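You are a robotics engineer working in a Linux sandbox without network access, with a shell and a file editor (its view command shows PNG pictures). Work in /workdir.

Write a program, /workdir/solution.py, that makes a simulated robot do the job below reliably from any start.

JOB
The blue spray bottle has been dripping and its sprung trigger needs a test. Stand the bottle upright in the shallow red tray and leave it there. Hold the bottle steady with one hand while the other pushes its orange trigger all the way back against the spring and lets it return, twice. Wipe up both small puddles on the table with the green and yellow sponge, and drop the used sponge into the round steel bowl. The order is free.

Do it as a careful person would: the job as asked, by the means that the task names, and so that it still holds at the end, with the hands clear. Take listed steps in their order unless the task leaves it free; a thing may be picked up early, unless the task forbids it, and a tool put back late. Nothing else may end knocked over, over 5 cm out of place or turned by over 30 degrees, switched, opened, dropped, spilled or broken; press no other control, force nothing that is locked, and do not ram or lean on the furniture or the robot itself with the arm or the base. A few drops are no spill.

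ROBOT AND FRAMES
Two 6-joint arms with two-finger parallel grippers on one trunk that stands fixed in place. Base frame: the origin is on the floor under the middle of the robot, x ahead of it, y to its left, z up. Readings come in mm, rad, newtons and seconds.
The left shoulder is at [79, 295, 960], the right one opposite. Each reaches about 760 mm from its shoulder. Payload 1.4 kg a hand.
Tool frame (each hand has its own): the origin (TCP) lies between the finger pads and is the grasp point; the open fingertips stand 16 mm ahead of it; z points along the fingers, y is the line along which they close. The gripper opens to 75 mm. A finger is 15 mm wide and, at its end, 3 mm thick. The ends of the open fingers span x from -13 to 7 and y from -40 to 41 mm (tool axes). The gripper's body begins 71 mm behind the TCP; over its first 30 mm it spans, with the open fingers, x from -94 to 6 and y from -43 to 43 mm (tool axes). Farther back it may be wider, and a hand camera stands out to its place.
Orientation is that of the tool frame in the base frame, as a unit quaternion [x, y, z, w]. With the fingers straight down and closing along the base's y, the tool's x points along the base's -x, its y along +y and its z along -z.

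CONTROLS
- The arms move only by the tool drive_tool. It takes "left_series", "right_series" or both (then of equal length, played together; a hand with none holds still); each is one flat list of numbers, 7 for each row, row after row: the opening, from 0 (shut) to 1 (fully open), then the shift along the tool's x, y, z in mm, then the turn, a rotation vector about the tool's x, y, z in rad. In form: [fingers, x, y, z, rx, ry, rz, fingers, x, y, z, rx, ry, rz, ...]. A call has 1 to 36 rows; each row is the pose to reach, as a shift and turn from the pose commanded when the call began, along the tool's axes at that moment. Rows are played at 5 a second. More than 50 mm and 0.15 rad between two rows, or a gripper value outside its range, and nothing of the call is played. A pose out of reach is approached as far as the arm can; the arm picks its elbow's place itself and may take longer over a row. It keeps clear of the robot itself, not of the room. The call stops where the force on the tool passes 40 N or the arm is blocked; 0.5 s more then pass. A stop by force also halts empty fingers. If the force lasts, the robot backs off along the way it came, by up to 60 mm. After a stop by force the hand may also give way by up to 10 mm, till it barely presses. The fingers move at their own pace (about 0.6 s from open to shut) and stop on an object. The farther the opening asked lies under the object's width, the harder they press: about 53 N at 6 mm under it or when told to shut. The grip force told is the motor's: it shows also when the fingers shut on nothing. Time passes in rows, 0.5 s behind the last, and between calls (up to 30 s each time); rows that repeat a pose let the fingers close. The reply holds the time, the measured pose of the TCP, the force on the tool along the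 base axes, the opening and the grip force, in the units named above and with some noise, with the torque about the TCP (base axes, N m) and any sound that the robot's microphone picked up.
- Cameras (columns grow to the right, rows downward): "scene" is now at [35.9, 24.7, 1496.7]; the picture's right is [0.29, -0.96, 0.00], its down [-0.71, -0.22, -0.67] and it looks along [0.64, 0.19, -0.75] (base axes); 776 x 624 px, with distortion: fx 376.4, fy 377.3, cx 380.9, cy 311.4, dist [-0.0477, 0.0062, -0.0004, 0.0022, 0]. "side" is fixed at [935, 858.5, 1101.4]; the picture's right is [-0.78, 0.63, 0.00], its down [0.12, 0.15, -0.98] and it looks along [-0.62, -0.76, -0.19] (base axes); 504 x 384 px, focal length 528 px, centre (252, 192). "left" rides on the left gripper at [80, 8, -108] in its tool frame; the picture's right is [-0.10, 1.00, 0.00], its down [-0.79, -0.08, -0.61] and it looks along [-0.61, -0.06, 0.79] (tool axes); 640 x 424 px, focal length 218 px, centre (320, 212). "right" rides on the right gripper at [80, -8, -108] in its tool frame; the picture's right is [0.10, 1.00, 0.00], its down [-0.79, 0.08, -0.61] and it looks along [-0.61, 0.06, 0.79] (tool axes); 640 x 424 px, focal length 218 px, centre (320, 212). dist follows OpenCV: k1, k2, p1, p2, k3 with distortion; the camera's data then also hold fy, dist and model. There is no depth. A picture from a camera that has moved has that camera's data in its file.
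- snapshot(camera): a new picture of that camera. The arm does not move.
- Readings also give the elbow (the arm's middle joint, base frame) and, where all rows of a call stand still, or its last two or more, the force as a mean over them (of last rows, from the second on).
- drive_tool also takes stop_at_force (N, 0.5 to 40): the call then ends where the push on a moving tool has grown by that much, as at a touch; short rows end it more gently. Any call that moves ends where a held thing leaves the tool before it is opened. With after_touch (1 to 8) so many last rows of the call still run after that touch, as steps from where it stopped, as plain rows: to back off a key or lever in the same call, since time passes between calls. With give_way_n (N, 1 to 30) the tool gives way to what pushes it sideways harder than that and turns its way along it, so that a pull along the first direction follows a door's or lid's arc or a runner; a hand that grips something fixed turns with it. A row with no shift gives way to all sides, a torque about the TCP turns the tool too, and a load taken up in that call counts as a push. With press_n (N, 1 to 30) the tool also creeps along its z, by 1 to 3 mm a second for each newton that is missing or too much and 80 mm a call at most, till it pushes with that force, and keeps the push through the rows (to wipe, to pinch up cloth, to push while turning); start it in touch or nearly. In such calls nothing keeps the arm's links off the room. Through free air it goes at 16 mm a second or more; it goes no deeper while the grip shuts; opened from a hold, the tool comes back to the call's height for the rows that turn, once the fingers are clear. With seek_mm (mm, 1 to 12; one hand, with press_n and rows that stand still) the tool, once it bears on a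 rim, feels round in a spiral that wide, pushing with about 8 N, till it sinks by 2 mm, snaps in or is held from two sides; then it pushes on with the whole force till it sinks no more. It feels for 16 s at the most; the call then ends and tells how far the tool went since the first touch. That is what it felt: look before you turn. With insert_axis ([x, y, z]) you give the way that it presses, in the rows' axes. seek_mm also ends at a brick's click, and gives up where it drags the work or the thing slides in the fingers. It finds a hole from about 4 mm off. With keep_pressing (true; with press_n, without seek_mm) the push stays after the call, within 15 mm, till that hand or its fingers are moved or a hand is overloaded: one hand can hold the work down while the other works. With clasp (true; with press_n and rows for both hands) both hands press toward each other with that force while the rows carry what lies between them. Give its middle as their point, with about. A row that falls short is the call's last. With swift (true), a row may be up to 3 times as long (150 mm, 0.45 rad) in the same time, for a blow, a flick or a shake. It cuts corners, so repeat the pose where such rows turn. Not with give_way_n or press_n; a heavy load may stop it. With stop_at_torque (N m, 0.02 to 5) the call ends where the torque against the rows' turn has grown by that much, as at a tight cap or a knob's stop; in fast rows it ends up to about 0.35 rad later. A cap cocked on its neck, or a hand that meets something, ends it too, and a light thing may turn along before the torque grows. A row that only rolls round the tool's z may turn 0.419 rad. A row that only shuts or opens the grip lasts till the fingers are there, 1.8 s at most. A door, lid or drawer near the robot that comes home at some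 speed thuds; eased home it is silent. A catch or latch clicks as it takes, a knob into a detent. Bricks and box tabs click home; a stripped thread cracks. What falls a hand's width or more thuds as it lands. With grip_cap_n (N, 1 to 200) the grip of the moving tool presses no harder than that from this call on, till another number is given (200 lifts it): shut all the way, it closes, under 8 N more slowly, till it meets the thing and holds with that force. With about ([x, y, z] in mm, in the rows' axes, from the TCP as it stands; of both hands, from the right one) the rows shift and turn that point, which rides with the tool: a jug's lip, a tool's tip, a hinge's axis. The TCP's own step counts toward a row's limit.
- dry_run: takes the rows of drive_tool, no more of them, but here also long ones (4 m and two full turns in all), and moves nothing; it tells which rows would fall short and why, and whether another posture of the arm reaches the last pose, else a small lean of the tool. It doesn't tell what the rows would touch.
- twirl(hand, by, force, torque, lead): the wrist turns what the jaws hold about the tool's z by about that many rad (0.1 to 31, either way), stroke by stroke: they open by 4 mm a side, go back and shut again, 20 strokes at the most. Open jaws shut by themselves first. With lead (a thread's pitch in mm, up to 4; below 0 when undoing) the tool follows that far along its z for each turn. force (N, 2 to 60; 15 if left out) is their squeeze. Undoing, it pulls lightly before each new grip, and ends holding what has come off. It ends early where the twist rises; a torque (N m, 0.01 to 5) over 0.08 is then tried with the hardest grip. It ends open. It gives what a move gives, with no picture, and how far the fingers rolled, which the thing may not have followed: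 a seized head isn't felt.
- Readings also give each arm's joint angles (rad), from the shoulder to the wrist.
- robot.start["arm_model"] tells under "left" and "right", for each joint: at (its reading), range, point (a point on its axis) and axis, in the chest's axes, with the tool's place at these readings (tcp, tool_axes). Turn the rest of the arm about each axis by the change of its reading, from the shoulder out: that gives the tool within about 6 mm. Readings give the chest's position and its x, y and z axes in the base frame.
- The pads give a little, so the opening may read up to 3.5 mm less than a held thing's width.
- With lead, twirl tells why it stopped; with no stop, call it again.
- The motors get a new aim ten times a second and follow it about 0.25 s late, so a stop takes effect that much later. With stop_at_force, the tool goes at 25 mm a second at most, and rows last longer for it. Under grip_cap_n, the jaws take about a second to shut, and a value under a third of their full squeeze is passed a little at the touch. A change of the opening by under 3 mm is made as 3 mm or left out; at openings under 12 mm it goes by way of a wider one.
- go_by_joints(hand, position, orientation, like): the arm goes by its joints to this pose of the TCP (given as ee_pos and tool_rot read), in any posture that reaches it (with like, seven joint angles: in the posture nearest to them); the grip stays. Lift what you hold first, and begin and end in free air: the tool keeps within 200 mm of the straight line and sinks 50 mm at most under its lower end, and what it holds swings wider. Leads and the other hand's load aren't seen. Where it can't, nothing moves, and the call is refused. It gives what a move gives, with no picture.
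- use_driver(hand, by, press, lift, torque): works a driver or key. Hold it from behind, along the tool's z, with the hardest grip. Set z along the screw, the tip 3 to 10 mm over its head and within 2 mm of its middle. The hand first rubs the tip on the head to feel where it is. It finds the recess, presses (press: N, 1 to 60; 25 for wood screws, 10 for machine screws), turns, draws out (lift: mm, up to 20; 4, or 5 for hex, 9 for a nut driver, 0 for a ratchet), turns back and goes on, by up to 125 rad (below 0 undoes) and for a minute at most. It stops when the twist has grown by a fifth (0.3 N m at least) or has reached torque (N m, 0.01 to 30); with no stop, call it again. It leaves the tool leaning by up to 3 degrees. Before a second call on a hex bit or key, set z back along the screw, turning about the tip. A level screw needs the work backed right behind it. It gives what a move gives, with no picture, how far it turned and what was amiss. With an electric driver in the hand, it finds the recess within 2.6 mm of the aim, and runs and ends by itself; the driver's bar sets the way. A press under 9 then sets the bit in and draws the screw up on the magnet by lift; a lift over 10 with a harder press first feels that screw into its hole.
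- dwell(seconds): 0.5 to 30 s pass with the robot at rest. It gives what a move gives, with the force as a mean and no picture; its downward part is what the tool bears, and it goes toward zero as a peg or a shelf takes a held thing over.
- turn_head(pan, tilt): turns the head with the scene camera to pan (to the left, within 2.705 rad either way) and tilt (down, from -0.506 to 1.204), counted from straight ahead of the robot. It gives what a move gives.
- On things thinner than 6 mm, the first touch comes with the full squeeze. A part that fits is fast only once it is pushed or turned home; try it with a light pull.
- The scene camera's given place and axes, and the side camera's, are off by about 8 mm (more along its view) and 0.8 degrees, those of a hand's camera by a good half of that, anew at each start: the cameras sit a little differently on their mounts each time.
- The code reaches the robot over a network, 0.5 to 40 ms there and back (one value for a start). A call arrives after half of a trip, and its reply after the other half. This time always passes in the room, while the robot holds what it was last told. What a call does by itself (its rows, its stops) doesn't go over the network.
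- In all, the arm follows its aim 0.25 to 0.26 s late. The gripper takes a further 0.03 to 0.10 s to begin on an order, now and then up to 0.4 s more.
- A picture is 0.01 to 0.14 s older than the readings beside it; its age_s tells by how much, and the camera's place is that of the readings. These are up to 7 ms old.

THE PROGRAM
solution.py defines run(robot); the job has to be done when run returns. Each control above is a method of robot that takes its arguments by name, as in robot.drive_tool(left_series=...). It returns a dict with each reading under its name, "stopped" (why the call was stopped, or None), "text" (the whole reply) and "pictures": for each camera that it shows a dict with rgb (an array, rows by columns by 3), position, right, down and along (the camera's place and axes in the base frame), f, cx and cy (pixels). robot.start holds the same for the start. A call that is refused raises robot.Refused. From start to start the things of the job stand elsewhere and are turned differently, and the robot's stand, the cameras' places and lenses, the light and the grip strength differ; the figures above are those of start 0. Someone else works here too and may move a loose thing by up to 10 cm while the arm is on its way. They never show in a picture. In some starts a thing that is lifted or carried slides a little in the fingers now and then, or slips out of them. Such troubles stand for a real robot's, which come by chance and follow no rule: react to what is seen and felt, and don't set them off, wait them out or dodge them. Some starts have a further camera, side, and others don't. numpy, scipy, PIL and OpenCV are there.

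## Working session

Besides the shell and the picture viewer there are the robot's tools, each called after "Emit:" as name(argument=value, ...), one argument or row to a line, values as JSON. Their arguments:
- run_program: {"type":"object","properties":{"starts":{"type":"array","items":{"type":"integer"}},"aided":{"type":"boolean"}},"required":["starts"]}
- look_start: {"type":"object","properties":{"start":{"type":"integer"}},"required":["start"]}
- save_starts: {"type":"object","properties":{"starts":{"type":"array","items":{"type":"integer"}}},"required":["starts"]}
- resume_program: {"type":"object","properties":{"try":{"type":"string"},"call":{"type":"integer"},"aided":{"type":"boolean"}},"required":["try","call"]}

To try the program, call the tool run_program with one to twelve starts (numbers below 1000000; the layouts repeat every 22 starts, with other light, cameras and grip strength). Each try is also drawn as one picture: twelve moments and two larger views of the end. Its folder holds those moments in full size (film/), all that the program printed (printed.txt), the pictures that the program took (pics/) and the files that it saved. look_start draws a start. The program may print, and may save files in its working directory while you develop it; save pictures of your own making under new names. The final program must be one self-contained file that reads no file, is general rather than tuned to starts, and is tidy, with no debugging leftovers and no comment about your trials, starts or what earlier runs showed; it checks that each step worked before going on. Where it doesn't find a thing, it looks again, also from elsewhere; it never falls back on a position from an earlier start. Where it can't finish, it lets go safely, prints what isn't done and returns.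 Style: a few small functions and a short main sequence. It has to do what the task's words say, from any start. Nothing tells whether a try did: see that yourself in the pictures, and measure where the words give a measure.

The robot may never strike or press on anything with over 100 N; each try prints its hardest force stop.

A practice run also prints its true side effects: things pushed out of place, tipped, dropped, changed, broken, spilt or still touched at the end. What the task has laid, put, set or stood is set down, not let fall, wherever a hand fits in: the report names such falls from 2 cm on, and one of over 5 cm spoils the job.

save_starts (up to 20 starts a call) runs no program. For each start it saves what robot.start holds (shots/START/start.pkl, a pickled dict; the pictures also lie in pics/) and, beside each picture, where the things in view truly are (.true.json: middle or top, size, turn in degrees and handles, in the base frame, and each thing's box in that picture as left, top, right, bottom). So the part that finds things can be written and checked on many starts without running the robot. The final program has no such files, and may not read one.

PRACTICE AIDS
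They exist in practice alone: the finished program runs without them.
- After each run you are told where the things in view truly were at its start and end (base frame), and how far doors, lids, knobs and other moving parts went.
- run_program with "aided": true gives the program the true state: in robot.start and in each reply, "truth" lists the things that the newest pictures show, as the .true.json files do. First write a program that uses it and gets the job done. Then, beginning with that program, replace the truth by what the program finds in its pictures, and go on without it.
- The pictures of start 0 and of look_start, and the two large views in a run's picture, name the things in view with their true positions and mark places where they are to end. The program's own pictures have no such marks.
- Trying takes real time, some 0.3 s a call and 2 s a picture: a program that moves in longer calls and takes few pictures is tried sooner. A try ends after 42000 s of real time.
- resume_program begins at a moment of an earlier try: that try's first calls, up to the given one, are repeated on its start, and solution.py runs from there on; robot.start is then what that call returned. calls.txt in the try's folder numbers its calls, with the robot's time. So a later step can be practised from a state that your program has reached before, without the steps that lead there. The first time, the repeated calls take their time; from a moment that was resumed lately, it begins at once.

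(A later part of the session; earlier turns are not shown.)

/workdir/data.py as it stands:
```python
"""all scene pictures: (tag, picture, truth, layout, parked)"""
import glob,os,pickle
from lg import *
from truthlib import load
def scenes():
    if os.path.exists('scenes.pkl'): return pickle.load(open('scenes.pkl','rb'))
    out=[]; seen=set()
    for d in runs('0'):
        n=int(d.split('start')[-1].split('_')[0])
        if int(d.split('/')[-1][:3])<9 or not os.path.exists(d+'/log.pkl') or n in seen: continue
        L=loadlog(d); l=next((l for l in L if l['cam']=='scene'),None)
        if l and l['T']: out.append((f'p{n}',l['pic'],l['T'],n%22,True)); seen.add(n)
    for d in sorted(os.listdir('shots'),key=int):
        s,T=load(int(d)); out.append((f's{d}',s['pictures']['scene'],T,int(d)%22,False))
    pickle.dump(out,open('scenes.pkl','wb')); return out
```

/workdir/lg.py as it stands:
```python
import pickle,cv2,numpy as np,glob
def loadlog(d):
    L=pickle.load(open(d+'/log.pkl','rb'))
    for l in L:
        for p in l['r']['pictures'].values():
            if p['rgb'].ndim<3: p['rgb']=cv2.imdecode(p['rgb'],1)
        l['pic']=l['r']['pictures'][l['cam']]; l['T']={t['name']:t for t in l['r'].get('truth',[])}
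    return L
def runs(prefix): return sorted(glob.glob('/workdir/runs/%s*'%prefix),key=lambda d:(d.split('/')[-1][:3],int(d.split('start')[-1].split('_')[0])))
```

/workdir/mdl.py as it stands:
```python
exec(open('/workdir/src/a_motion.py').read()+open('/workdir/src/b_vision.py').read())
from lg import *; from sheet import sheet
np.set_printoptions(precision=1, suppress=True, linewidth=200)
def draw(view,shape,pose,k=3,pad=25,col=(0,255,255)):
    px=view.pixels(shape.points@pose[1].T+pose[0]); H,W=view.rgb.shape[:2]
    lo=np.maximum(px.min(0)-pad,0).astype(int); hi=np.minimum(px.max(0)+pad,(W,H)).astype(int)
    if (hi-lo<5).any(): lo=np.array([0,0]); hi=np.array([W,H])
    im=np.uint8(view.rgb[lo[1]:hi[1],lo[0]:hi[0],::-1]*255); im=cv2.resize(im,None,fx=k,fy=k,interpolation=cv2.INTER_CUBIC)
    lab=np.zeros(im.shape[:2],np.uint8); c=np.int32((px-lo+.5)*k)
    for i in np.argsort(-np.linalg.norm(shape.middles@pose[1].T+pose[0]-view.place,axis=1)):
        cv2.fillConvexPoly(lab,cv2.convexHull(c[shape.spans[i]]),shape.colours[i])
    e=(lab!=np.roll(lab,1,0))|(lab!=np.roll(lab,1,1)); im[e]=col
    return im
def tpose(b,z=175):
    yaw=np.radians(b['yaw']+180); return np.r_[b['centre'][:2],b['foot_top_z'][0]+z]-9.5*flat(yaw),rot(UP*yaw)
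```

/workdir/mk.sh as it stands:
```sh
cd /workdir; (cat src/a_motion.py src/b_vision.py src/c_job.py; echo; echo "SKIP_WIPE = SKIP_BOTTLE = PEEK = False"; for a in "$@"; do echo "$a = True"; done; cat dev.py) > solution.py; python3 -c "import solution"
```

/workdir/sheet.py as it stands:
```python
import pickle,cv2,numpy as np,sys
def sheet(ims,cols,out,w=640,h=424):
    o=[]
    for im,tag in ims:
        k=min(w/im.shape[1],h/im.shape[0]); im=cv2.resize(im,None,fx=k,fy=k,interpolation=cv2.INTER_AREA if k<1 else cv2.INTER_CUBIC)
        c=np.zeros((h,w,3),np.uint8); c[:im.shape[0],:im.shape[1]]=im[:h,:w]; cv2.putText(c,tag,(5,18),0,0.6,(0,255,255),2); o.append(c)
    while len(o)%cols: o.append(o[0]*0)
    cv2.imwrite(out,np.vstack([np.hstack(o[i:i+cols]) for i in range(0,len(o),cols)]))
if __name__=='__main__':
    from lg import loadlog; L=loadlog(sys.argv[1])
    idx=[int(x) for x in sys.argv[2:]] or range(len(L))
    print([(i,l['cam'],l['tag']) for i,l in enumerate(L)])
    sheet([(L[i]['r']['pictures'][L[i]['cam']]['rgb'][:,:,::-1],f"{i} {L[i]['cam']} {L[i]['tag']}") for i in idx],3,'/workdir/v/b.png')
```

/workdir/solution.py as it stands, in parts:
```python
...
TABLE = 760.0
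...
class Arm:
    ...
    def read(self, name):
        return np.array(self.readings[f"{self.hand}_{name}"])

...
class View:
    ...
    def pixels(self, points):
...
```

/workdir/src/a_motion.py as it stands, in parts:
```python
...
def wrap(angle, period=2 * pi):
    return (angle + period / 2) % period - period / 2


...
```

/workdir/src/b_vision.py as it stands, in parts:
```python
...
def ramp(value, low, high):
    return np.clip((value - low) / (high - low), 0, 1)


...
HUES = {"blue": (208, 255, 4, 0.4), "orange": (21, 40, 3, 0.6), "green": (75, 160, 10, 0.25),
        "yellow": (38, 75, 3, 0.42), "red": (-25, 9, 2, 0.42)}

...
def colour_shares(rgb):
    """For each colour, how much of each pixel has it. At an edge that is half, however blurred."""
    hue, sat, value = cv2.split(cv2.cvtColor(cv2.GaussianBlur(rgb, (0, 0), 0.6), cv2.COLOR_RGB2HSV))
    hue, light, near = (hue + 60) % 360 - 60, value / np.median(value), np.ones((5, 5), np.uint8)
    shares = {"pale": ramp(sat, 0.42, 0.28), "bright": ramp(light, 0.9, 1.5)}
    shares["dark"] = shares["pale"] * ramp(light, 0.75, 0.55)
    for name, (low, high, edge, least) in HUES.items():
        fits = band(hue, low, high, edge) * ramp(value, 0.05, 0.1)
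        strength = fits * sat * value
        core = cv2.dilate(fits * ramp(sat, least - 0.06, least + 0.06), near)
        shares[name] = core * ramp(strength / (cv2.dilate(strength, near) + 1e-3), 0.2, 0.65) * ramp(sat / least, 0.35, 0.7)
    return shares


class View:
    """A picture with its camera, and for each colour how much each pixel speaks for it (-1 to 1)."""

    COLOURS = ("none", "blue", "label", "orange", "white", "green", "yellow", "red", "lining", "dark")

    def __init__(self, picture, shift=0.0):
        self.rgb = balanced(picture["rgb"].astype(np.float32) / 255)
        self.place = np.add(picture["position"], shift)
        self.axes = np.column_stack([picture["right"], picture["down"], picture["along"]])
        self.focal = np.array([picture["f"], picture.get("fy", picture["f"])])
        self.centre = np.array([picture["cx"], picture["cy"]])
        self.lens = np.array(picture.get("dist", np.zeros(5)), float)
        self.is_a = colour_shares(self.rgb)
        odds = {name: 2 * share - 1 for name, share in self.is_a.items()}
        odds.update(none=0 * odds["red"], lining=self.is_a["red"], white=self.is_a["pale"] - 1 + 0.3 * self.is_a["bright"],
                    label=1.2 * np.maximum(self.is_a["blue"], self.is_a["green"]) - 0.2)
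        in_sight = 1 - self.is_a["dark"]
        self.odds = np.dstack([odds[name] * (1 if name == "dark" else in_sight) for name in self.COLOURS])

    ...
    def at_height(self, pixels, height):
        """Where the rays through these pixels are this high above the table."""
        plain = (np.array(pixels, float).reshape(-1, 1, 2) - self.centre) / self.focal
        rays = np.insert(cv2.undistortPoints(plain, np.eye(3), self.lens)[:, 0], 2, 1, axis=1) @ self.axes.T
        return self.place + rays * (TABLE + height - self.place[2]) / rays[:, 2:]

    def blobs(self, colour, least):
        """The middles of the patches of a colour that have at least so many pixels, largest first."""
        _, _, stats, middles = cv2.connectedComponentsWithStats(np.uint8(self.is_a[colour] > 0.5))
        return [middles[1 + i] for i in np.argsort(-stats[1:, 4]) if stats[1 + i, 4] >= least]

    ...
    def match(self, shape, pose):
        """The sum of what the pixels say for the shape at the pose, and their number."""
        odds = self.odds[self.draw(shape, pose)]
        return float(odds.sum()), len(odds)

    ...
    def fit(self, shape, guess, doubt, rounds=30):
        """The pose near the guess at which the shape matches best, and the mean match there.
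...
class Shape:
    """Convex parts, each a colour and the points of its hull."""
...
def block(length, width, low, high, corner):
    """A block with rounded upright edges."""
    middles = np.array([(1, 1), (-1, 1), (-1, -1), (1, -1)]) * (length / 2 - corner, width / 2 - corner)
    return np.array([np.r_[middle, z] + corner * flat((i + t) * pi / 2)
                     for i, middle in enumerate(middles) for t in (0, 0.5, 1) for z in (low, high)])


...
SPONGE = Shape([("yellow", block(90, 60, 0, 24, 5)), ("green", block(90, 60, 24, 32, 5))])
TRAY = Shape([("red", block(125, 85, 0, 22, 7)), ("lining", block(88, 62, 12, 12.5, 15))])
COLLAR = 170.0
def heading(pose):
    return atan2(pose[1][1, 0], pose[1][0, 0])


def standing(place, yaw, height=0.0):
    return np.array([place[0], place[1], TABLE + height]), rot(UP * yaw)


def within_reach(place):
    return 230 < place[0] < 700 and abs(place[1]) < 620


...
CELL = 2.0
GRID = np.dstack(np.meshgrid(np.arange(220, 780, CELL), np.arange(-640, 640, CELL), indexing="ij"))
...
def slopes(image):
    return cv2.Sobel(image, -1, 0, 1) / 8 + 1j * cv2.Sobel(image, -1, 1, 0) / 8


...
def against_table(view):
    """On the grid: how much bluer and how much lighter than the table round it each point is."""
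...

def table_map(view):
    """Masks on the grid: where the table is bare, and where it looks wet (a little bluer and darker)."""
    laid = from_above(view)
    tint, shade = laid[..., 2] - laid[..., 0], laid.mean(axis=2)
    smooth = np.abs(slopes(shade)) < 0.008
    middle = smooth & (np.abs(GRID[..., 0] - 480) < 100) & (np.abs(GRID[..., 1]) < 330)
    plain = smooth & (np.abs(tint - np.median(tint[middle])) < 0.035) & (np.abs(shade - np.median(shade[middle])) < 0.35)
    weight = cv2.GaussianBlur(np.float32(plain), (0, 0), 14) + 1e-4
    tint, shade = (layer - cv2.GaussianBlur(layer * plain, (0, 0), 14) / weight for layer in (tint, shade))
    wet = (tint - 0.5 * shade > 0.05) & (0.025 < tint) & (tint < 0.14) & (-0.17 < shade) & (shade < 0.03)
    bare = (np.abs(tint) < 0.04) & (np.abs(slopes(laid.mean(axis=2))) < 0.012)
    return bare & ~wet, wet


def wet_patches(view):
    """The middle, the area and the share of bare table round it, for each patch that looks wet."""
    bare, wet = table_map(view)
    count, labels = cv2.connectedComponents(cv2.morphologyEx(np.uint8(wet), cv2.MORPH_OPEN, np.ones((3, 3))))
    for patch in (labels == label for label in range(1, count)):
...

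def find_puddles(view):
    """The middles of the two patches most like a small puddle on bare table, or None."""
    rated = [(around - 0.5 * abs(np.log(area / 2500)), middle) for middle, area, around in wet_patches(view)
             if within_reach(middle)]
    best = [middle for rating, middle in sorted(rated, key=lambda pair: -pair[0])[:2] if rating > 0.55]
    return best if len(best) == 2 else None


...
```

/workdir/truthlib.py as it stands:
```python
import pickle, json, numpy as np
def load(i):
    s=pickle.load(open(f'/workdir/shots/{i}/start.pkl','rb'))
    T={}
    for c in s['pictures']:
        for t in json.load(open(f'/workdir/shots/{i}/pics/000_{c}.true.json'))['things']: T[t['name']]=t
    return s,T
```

View /workdir/v/b.png

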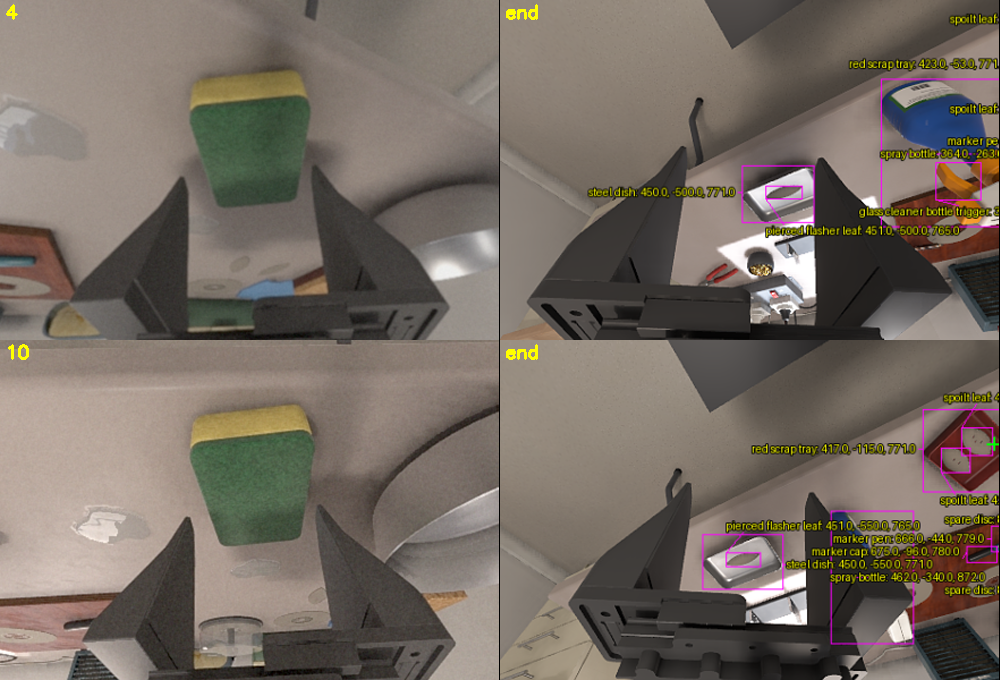

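```bash
cd /workdir && python3 - <<'E'
s=open('src/b_vision.py').read()
old=s[s.index('def table_map(view):'):s.index('def find_puddles')]
new='''def table_map(view):
    """Masks on the grid: where the table is bare, and where it looks wet (a little bluer and darker)."""
    tint, shade = against_table(view)
    wet = (tint - 0.5 * shade > 0.042) & (0.018 < tint) & (tint < 0.13) & (-0.17 < shade) & (shade < 0.02)
    bare = (np.abs(tint) < 0.03) & (np.abs(slopes(shade)) < 0.012)
    return bare & ~wet, wet


def wet_patches(view):
    """The middle, the area and the share of bare table round it, for each patch that looks wet."""
    bare, wet = table_map(view)
    count, labels = cv2.connectedComponents(cv2.morphologyEx(np.uint8(wet), cv2.MORPH_OPEN, np.ones((3, 3))))
    for patch in (labels == label for label in range(1, count)):
        away = cv2.distanceTransform(np.uint8(~patch), cv2.DIST_L2, 3) * CELL
        yield np.r_[GRID[patch].mean(axis=0), TABLE], patch.sum() * CELL ** 2, bare[(8 < away) & (away < 16)].mean()


'''
s=s.replace(old,new)
open('src/b_vision.py','w').write(s)
E
bash mk.sh; rm scenes.pkl; cat > t19.py <<'E'
from data import *
from solution import *
from multiprocessing import Pool
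np.set_printoptions(precision=0,suppress=True,linewidth=200)
S=scenes()
def one(i):
    tag,p,T,lay,parked=S[i]; v=View(p); out=[tag,str(lay)]
    for middle in v.blobs('red',100):
        place=v.at_height(middle,12)[0]
        if within_reach(place):
            gs=[standing(place+s,y,0) for y in np.arange(12)*pi/12 for s in (0,15*X,-15*X,15*Y,-15*Y)]
            g=max(gs,key=lambda p:v.match(TRAY,p)[0]); p,q=v.fit(TRAY,g,np.array([15,15,0,0,0,.3]),rounds=12)
            e=np.linalg.norm(p[0][:2]-np.array(T['red scrap tray']['centre'][:2])) if 'red scrap tray' in T else 999
            if q>0.05: out.append(f"{'T' if e<30 else 'FALSE'}{q:.2f}")
    r=sorted([(round(around-0.5*abs(np.log(area/2600)),2),int(area),m[:2]) for m,area,around in wet_patches(v) if within_reach(m)],key=lambda x:-x[0])[:3]
    out.append(' '.join(f"{a}/{b}"+(f"{m}" if a>0.5 and not(400<m[0]<625 and -30<m[1]<260) else '') for a,b,m in r if a>0.35))
    return ' '.join(out)
if __name__=='__main__':
    with Pool(2) as p: print(' | '.join(p.map(one,range(len(S)))))
E
OMP_NUM_THREADS=1 python3 t19.py
```

```text
p0 0 T0.38 1.0/2624 0.99/2656 | p1 1 T0.46 0.99/2572 0.99/2656 0.47/1956 | p2 2 T0.44 0.98/2692 0.97/2768 | p3 3 T0.47 0.96/2824 0.96/2832 0.63/2712[ 357. -434.] | p4 4 T0.38 0.97/2748 0.94/2908 | p5 5 T0.36 0.99/2652 0.98/2692 0.46/1528 | p6 6 T0.41 0.99/2548 0.98/2508 | p7 7 T0.31 0.99/2644 0.95/2740 | p8 8 T0.45 0.97/2744 0.97/2736 | p9 9 T0.41 0.98/2696 0.98/2696 0.56/2116[301. 318.] | p10 10 T0.41 1.0/2620 0.98/2728 | p11 11 FALSE0.40 T0.34 0.99/2632 0.96/2612 | p12 12 T0.42 1.0/2584 0.99/2672 | p13 13 T0.34 1.0/2580 0.99/2564 | p14 14 T0.28 0.99/2636 0.99/2644 0.53/2572[334. 372.] | p15 15 T0.21 0.99/2564 0.99/2556 0.54/4136[289. 351.] | s0 0 T0.45 0.98/2704 0.62/2408 | s1 1 T0.44 1.0/2584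 0.8/3316[396. 492.] 0.59/2148[304. 330.] | s2 2 T0.44 0.98/2732 | s3 3 T0.47 0.96/2832 0.45/2136 | s4 4 T0.12 0.96/2484 0.95/2804 | s5 5 T0.33 0.94/2544 0.5/2736 0.48/3372 | s6 6 T0.37 0.66/2212 0.36/3396 | s7 7 T0.36 0.97/2664 0.6/2804[437. 439.] | s8 8 T0.50  | s9 9 T0.43 0.98/2696 | s10 10 T0.42 0.99/2668 | s11 11 T0.31 0.59/2200[366. 506.] 0.43/1808 | s12 12 T0.43 0.98/2512 | s13 13 T0.15 T0.14  | s14 14 T0.31 1.0/2604 0.37/1628 | s15 15 T0.22 0.99/2628 0.64/2948[287. 355.] 0.54/2720[ 426. -416.] | s16 16 T0.39 0.68/2476 | s17 17 T0.34 0.99/2652 | s18 18 T0.20 0.96/2396[399.  47.] 0.53/2720[330. 496.] | s19 19 T0.37  | s20 20 T0.37 0.97/2756 0.4/4004 | s21 21 T0.28 0.99/2628 | s22 0 T0.39 0.99/2660 0.98/2704 0.44/1988 | s23 1 T0.46 0.97/2680 | s24 2 T0.40 0.98/2680 0.46/1768 | s25 3 T0.46 0.98/2496 | s26 4 T0.41 0.99/2556 | s27 5 T0.40 0.96/2672 0.82/2416[ 354. -222.] 0.58/2836[306. 351.] | s28 6 T0.39 0.73/2592[316. 464.] | s29 7 T0.29 0.82/2676 0.59/4020[351. 307.] 0.48/3604 | s30 8 T0.45 0.97/2752 0.44/3312 0.42/2772 | s31 9 T0.37 0.98/2720 0.51/1156[ 339. -314.] 0.38/1664 | s32 10 T0.36 0.97/2432 0.42/2020 | s33 11 T0.29 0.99/2560 | s34 12 T0.36 0.99/2544 0.65/2452[319. 344.] 0.36/3792 | s35 13 T0.28 0.61/1772[ 339. -326.] 0.5/3568 | s36 14 T0.42 0.99/2672 0.47/2100 0.44/3456 | s37 15 T0.28 0.55/2044[ 428. -427.] 0.54/2156[ 497. -228.] 0.43/1792 | s38 16 T0.38 0.99/2524 0.91/2436[ 234. -158.] 0.53/3356[309. 406.] | s39 17 T0.45 0.5/1976 | s100 12 T0.31 0.63/2300[ 345. -331.] 0.57/2208 0.37/4284 | s101 13 T0.41 0.81/2692 0.6/1880[306. 315.] 0.56/1376[ 339. -336.] | s102 14 T0.45 0.98/2700 | s103 15 T0.27 0.61/2496[ 525. -240.] 0.55/2088 0.45/3840 | s104 16 T0.35 0.98/2500 0.6/1804[ 340. -366.] 0.54/2688[304. 396.] | s105 17 T0.40 0.62/3008[344. 392.] | s106 18 FALSE0.11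 T0.26 0.54/2164 | s107 19 T0.38 0.48/1864 | s108 20 T0.42 0.52/2072 | s109 21 T0.25 0.99/2664 | s110 0 T0.45 1.0/2604 0.97/2768 | s111 1 T0.47 0.97/2748 | s112 2 T0.41 1.0/2624 0.4/3536 | s113 3 T0.49 0.99/2636 0.5/3012 | s114 4 T0.29 0.98/2676 0.86/2880 | s115 5 T0.41 0.67/4280[340. 483.] 0.66/1936[ 342. -215.] 0.41/3308 | s116 6 T0.30 0.89/2312[397.   8.] 0.47/1844 | s117 7 T0.44  | s118 8 T0.41 0.99/2636 | s119 9 T0.38 0.98/2696 0.4/1416 | s120 10 T0.41 0.96/2800 0.46/2024 | s121 11 T0.45 1.0/2616 | s122 12 T0.29 0.99/2644 0.65/2348[296. 306.] 0.44/2672 | s123 13 T0.25 0.97/2484 0.61/1812[ 335. -323.] 0.49/2200 | s124 14 T0.44 1.0/2584 | s125 15 T0.35 0.98/2512 0.38/3892 | s126 16 T0.44 0.89/2808 0.46/1164 | s127 17 T0.30 0.96/2780 | s128 18 FALSE0.10  | s129 19 T0.42 0.83/2672[550. -51.] | s130 20 T0.39 0.76/2560 | s131 21 T0.32  | s132 0 T0.32 0.99/2664 0.98/2720 | s133 1 T0.43 0.97/2660 0.7/3072[ 452. -417.] 0.47/2588 | s134 2 T0.37 0.61/2316 | s135 3 T0.39 0.98/2552 | s136 4 T0.22 T0.20 0.97/2472 | s137 5 T0.44 0.99/2628 | s138 6 T0.42 0.41/1740 | s139 7 T0.21 0.7/2808[352. 337.] 0.58/3144[410. 433.] 0.45/1952
```

```bash
cd /workdir && cat > t20.py <<'E'
from data import *
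from solution import *
from sheet import sheet
import sys
S={s[0]:s for s in scenes()}; rows=[[],[],[]]
for tag in sys.argv[1:]:
    _,p,T,lay,parked=S[tag]; v=View(p); t=T['red scrap tray']
    c=v.pixels(np.array([t['centre']]))[0].astype(int); sl=np.s_[c[1]-45:c[1]+35,c[0]-45:c[0]+45]
    h,sa,va=cv2.split(cv2.cvtColor(cv2.GaussianBlur(v.rgb,(0,0),0.6),cv2.COLOR_RGB2HSV)); h=(h+60)%360-60
    rows[0].append((np.uint8(np.clip(v.rgb[sl][:,:,::-1],0,1)**0.6*255),tag))
    rows[1].append((cv2.cvtColor(np.uint8(v.is_a['red'][sl]*255),cv2.COLOR_GRAY2BGR),''))
    rows[2].append((cv2.applyColorMap(np.uint8(np.clip(h[sl]*10+25,0,255)),cv2.COLORMAP_JET),''))
sheet(sum(rows,[]),len(sys.argv)-1,'v/b.png',270,240)
E
python3 t20.py p11 p15 p14 s139 s18
```

```text
(no output)
```

View /workdir/v/b.png

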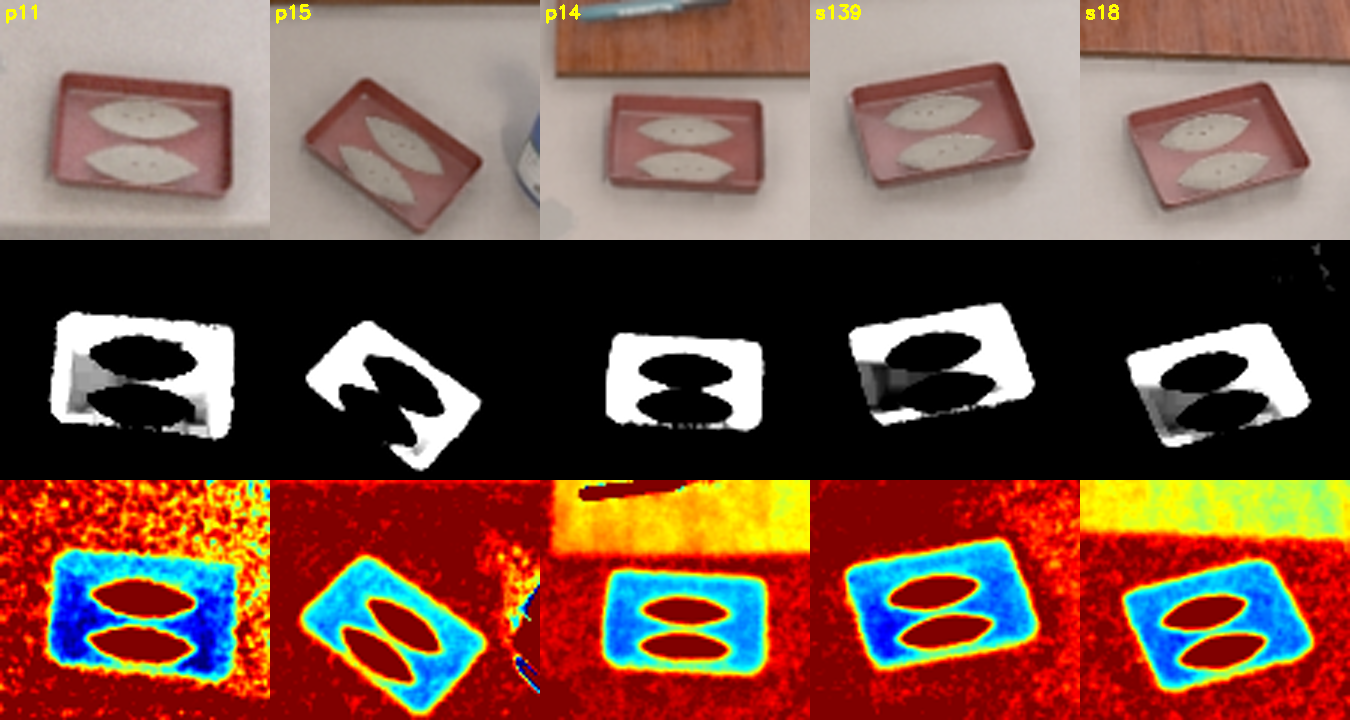

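```bash
cd /workdir && python3 - <<'E'
s=open('src/b_vision.py').read()
s=s.replace('"red": (-25, 9, 2, 0.42)','"red": (-25, 10.5, 2, 0.27)')
s=s.replace('''TRAY = Shape([("red",''','''TRAY = Shape([("white", block(153, 113, 0, 0, 15)), ("red",''')
open('src/b_vision.py','w').write(s)
s=open('t19.py').read()
s=s.replace("    r=sorted(","    return ' '.join(out)\n    r=sorted(")
s=s.replace("""{q:.2f}")""","""{q:.2f}"+(f" e{e:.0f} a{np.degrees(wrap(heading(p)-np.radians(T['red scrap tray']['yaw']),pi)):.0f}" if parked else ''))""").replace("out=[tag,str(lay)]","out=[tag]")
open('t19b.py','w').write(s)
E
bash mk.sh; OMP_NUM_THREADS=1 python3 t19b.py
```

```text
p0 T0.32 e5 a-2 | p1 T0.40 e20 a0 | p2 T0.39 e10 a-0 | p3 T0.41 e4 a1 | p4 T0.38 e1 a0 | p5 T0.34 e3 a0 | p6 T0.39 e11 a-0 | p7 T0.36 e15 a1 | p8 T0.39 e10 a-0 | p9 T0.37 e6 a0 | p10 T0.38 e12 a-0 | p11 T0.39 e4 a-1 | p12 T0.39 e3 a2 | p13 T0.35 e16 a1 | p14 T0.30 e9 a1 | p15 T0.24 e24 a0 | s0 T0.37 | s1 T0.40 | s2 T0.40 | s3 T0.41 | s4 T0.10 T0.16 | s5 T0.35 | s6 T0.35 FALSE0.05 FALSE0.06 | s7 T0.37 | s8 T0.39 | s9 T0.37 | s10 T0.37 | s11 T0.38 FALSE0.07 | s12 T0.39 | s13 T0.19 T0.20 | s14 T0.31 | s15 T0.24 | s16 T0.36 | s17 T0.32 | s18 T0.31 | s19 T0.39 | s20 T0.35 | s21 T0.30 | s22 T0.31 | s23 T0.39 | s24 T0.36 | s25 T0.38 | s26 T0.36 | s27 T0.38 | s28 T0.37 | s29 T0.35 | s30 T0.38 | s31 T0.33 | s32 T0.33 | s33 T0.31 | s34 T0.37 | s35 T0.30 | s36 T0.39 | s37 FALSE0.28 T0.34 | s38 T0.34 | s39 T0.39 | s100 T0.34 | s101 T0.40 | s102 T0.41 | s103 T0.38 | s104 T0.33 | s105 T0.37 | s106 T0.33 | s107 T0.36 | s108 T0.39 | s109 T0.36 | s110 T0.37 | s111 T0.40 | s112 T0.38 | s113 T0.40 | s114 T0.33 | s115 T0.35 | s116 T0.39 | s117 T0.41 | s118 T0.37 | s119 T0.35 | s120 T0.36 | s121 T0.38 | s122 T0.34 | s123 T0.28 | s124 T0.40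 | s125 T0.34 | s126 T0.39 | s127 T0.31 | s128 T0.17 | s129 T0.39 | s130 T0.36 | s131 T0.39 | s132 T0.28 | s133 T0.36 | s134 T0.35 | s135 T0.36 | s136 T0.10 | s137 T0.36 | s138 T0.39 | s139 T0.35
```

```bash
cd /workdir && python3 - <<'E'
s=open('src/b_vision.py').read()
s=s.replace('''shares = {"pale": ramp(sat, 0.42, 0.28), "bright": ramp(light, 0.9, 1.5)}''','''shares = {"pale": ramp(sat, 0.42, 0.28), "bright": ramp(light, 0.9, 1.5), "tinted": ramp(sat, 0.23, 0.31)}''')
s=s.replace('"lining", "dark")','"lining", "table")')
s=s.replace('''label=1.2 * np.maximum(self.is_a["blue"], self.is_a["green"]) - 0.2)
        in_sight = 1 - self.is_a["dark"]
        self.odds = np.dstack([odds[name] * (1 if name == "dark" else in_sight) for name in self.COLOURS])''','''label=1.2 * np.maximum(self.is_a["blue"], self.is_a["green"]) - 0.2, table=-self.is_a["tinted"])
        self.odds = np.dstack([odds[name] * (1 - self.is_a["dark"]) for name in self.COLOURS])''')
s=s.replace('TRAY = Shape([("white",','TRAY = Shape([("table",')
open('src/b_vision.py','w').write(s)
E
bash mk.sh; OMP_NUM_THREADS=1 python3 t19b.py | tr '|' '\n' | grep -E 'FALSE|T0\.[012]|^ ?p' | tr '\n' '|'
```

```text
p0 T0.30 e6 a-4 | p1 T0.38 e20 a-0 | p2 T0.38 e10 a-0 | p3 T0.39 e4 a1 | p4 T0.37 e1 a0 | p5 T0.32 e3 a0 | p6 T0.38 e12 a0 | p7 T0.35 e14 a1 | p8 T0.37 e10 a-0 | p9 T0.36 e6 a0 | p10 T0.36 e12 a-1 | p11 T0.35 e4 a-0 | p12 T0.37 e3 a2 | p13 T0.33 e16 a1 | p14 T0.28 e8 a0 | p15 T0.22 e22 a-0 | s4 T0.10 T0.16 | s6 T0.35 FALSE0.05 FALSE0.05 | s11 T0.36 FALSE0.06 | s13 T0.19 T0.19 | s15 T0.23 | s18 T0.29 | s22 T0.29 | s33 T0.28 | s35 T0.28 | s37 FALSE0.26 T0.34 | s123 T0.27 | s128 T0.16 | s132 T0.26 | s136 T0.09 |
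```

```bash
cd /workdir && cat > t21.py <<'E'
from data import *
from solution import *
from sheet import sheet
import sys
S={s[0]:s for s in scenes()}; ims=[]
for tag in sys.argv[1:]:
    _,p,T,lay,parked=S[tag]; v=View(p); im=np.uint8(np.clip(v.rgb[:,:,::-1],0,1)**0.7*255).copy()
    im[v.is_a['red']>0.5]=(255,0,255)
    for middle in v.blobs('red',100):
        place=v.at_height(middle,12)[0]
        if within_reach(place):
            gs=[standing(place+s,y,0) for y in np.arange(12)*pi/12 for s in (0,15*X,-15*X,15*Y,-15*Y)]
            g=max(gs,key=lambda p:v.match(TRAY,p)[0]); q,k=v.fit(TRAY,g,np.array([15,15,0,0,0,.3]),rounds=12)
            cv2.polylines(im,[np.int32(v.pixels(block(125,85,22,22,7)@q[1].T+q[0]))],True,(0,255,0),1); print(tag,q[0],k)
    c=v.pixels(np.array([T['red scrap tray']['centre']]))[0].astype(int)
    ims.append((im[max(0,c[1]-130):c[1]+70,c[0]-130:c[0]+170],tag))
sheet(ims,2,'v/b.png',600,400)
E
python3 t21.py s37 p15
```

```text
s37 [ 655.3 -299.6  760. ] 0.2628925694164168
s37 [ 425.5 -114.6  760. ] 0.3447027393272186
p15 [ 421.5 -107.7  760. ] 0.21966643526723456
```

View /workdir/v/b.png

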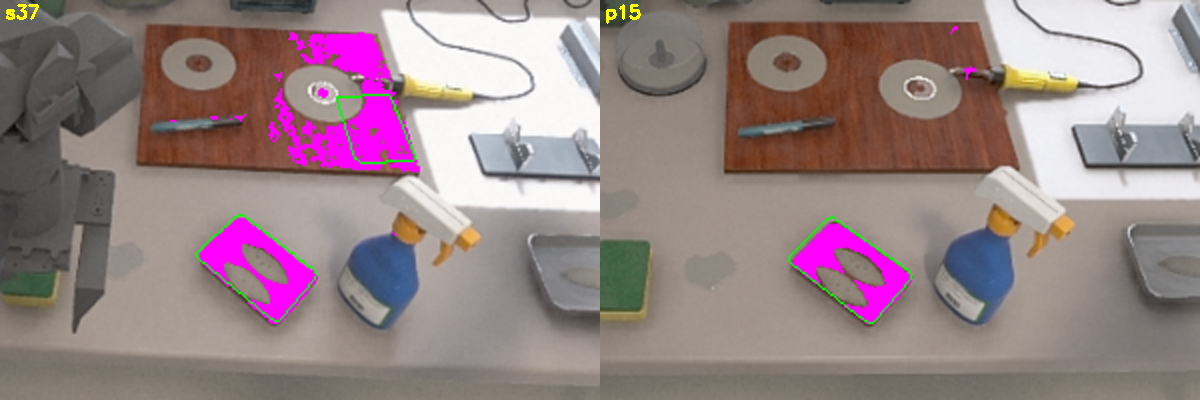

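```bash
cd /workdir && sed -i 's/"red": (-25, 10.5, 2, 0.27)/"red": (-25, 8.5, 3, 0.27)/' src/b_vision.py; bash mk.sh; OMP_NUM_THREADS=1 python3 t19b.py | tr '|' '\n' | grep -E 'FALSE|T0\.[012]' | tr '\n' '|'
```

```text
p0 T0.23 e5 a-4 | p5 T0.26 e4 a0 | p7 T0.26 e15 a2 | p8 T0.28 e10 a-1 | p9 T0.27 e5 a0 | p10 T0.28 e12 a-1 | p11 T0.29 e4 a-1 | p12 T0.29 e2 a2 | p13 T0.25 e17 a1 | p14 T0.18 e9 a1 | p15 T0.14 e23 a1 | s0 T0.27 | s4 T0.09 T0.15 | s5 T0.29 | s7 T0.28 | s9 T0.28 | s10 T0.29 | s13 T0.15 | s14 T0.21 | s15 T0.14 | s16 T0.26 | s17 T0.24 | s18 T0.22 | s19 T0.28 | s20 T0.25 | s21 T0.20 | s22 T0.22 | s24 T0.29 | s26 T0.27 | s29 T0.25 | s31 T0.22 | s32 T0.29 | s33 T0.19 | s34 T0.28 | s35 T0.20 | s36 T0.29 | s37 T0.27 | s38 T0.24 | s100 T0.23 | s103 T0.29 | s104 T0.22 | s105 T0.29 | s106 T0.25 | s107 T0.26 | s109 T0.26 | s110 T0.27 | s114 T0.21 | s118 T0.25 | s119 T0.25 | s120 T0.27 | s122 T0.24 | s123 T0.18 | s124 T0.29 | s125 T0.27 | s126 T0.29 | s127 T0.19 | s130 T0.26 | s132 T0.16 | s133 T0.29 | s134 T0.26 | s135 T0.27 | s136 T0.07 | s139 T0.24|
```

```bash
cd /workdir && sed -i 's/"red": (-25, 8.5, 3, 0.27)/"red": (-25, 9, 1.5, 0.27)/' src/b_vision.py; bash mk.sh; OMP_NUM_THREADS=1 python3 t19b.py | tr '|' '\n' | grep -E 'FALSE|T0\.[01]|T0.2[0-4]' | tr '\n' '|'
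```

```text
 p14 T0.21 e9 a1 | p15 T0.16 e23 a1 | s4 T0.10 T0.15 | s13 T0.16 | s14 T0.23 | s15 T0.17 | s18 T0.24 | s21 T0.23 | s22 T0.24 | s33 T0.22 | s35 T0.22 | s106 T0.07 T0.28 | s114 T0.23 | s123 T0.20 | s127 T0.22 | s132 T0.18 | s136 T0.21 |
```

```bash
cd /workdir && cat > t22.py <<'E'
from data import *
from solution import *
from mdl import tpose
np.set_printoptions(precision=2,suppress=True,linewidth=200)
def hsv(v,k):
    h,sa,va=cv2.split(cv2.cvtColor(cv2.GaussianBlur(v.rgb*np.exp(np.float32(k)),(0,0),0.6),cv2.COLOR_RGB2HSV)); return (h+60)%360-60,sa,va
P=[(s[1],'scene') for s in scenes()[:96:2]]
for d in runs('012')+runs('013'):
    P+=[(l['pic'],'hand') for l in loadlog(d)[3:16:3] if l['cam']!='scene']
for kind in ('scene','hand'):
  for k in ([0,0,0],[-0.07,0.01,0.06]):
    R={}
    for p,kk in P:
        if kk!=kind: continue
        v=View(p); h,sa,va=hsv(v,k); h0,s0,_=hsv(v,[0,0,0])
        M={n:cv2.erode(np.uint8(v.is_a[n]>0.6),np.ones((3,3)))>0 for n in ('blue','orange','green','yellow')}
        m=(s0>0.45)&(h0<19)&(h0>9)&(va>0.1); M['mat']=cv2.erode(np.uint8(m),np.ones((5,5)))>0
        M['red']=cv2.dilate(np.uint8(v.is_a['red']>0.6),np.ones((3,3)))>0; M['red']&=(s0>0.27)&~(cv2.dilate(np.uint8(M['mat']),np.ones((9,9)))>0)
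        for n,m in M.items():
            if m.sum()>60: R.setdefault(n,[]).append(np.r_[np.percentile(h[m],[10,50,90]),np.percentile(sa[m],[20,50])])
    print(kind,k)
    for n,r in R.items(): r=np.array(r); print(' ',n,len(r),'h10 min %.0f h50 %.0f..%.0f h90 max %.0f  s20 min %.2f s50 %.2f'%(np.percentile(r[:,0],3),*np.percentile(r[:,1],[3,97]),np.percentile(r[:,2],97),np.percentile(r[:,3],3),np.median(r[:,4])))
E
python3 t22.py
```

```text
scene [0, 0, 0]
  blue 48 h10 min 209 h50 210..221 h90 max 225  s20 min 0.46 s50 0.65
  orange 45 h10 min 27 h50 29..35 h90 max 38  s20 min 0.55 s50 0.79
  green 48 h10 min 88 h50 91..128 h90 max 133  s20 min 0.25 s50 0.38
  yellow 48 h10 min 40 h50 44..47 h90 max 52  s20 min 0.47 s50 0.60
  mat 48 h10 min 11 h50 13..15 h90 max 16  s20 min 0.57 s50 0.68
  red 48 h10 min -1 h50 3..6 h90 max 11  s20 min 0.34 s50 0.51
scene [-0.07, 0.01, 0.06]
  blue 48 h10 min 210 h50 210..221 h90 max 223  s20 min 0.53 s50 0.69
  orange 45 h10 min 30 h50 32..40 h90 max 43  s20 min 0.49 s50 0.76
  green 48 h10 min 107 h50 111..137 h90 max 148  s20 min 0.23 s50 0.42
  yellow 48 h10 min 46 h50 50..53 h90 max 61  s20 min 0.40 s50 0.54
  mat 48 h10 min 10 h50 13..15 h90 max 17  s20 min 0.51 s50 0.64
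  red 48 h10 min -7 h50 -1..5 h90 max 9  s20 min 0.26 s50 0.45
hand [0, 0, 0]
  blue 26 h10 min 209 h50 217..221 h90 max 224  s20 min 0.48 s50 0.61
  orange 20 h10 min 23 h50 25..31 h90 max 32  s20 min 0.63 s50 0.77
  green 32 h10 min 103 h50 110..132 h90 max 134  s20 min 0.24 s50 0.36
  yellow 24 h10 min 39 h50 41..47 h90 max 50  s20 min 0.42 s50 0.61
  mat 21 h10 min 10 h50 12..14 h90 max 16  s20 min 0.48 s50 0.59
  red 32 h10 min -14 h50 5..17 h90 max 256  s20 min 0.29 s50 0.47
hand [-0.07, 0.01, 0.06]
  blue 26 h10 min 210 h50 217..221 h90 max 223  s20 min 0.54 s50 0.66
  orange 20 h10 min 25 h50 27..34 h90 max 35  s20 min 0.58 s50 0.74
  green 32 h10 min 120 h50 125..147 h90 max 149  s20 min 0.27 s50 0.37
  yellow 24 h10 min 46 h50 49..54 h90 max 58  s20 min 0.34 s50 0.55
  mat 21 h10 min 9 h50 11..15 h90 max 17  s20 min 0.41 s50 0.53
  red 32 h10 min -27 h50 1..18 h90 max 247  s20 min 0.21 s50 0.41
```

```bash
cd /workdir && python3 - <<'E'
import os,numpy as np
from truthlib import load
P=[];D=[]
for d in os.listdir('shots'):
    s,T=load(int(d)); P.append(s['left_ee_pos']+s['right_ee_pos'])
    if 'spray bottle' in T: D.append((round(np.hypot(*(np.array(s['right_ee_pos'][:2])-T['spray bottle']['centre'][:2]))),round(s['right_ee_pos'][2]),d))
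P=np.array(P); print(P.min(0),P.max(0)); print(sorted(D)[:12])
E
```

```text
[ 240.7   54.3 1012.8  235.7 -496.3  884.2] [ 320.4  263.5 1034.4  396.9  -70.4 1033.1]
[(173, 1013, '116'), (183, 1012, '114'), (183, 1012, '26'), (189, 1012, '18'), (190, 1013, '28'), (194, 1033, '138'), (197, 1014, '6'), (201, 884, '132'), (205, 1011, '33'), (205, 1012, '121'), (207, 1014, '136'), (210, 1011, '118')]
```

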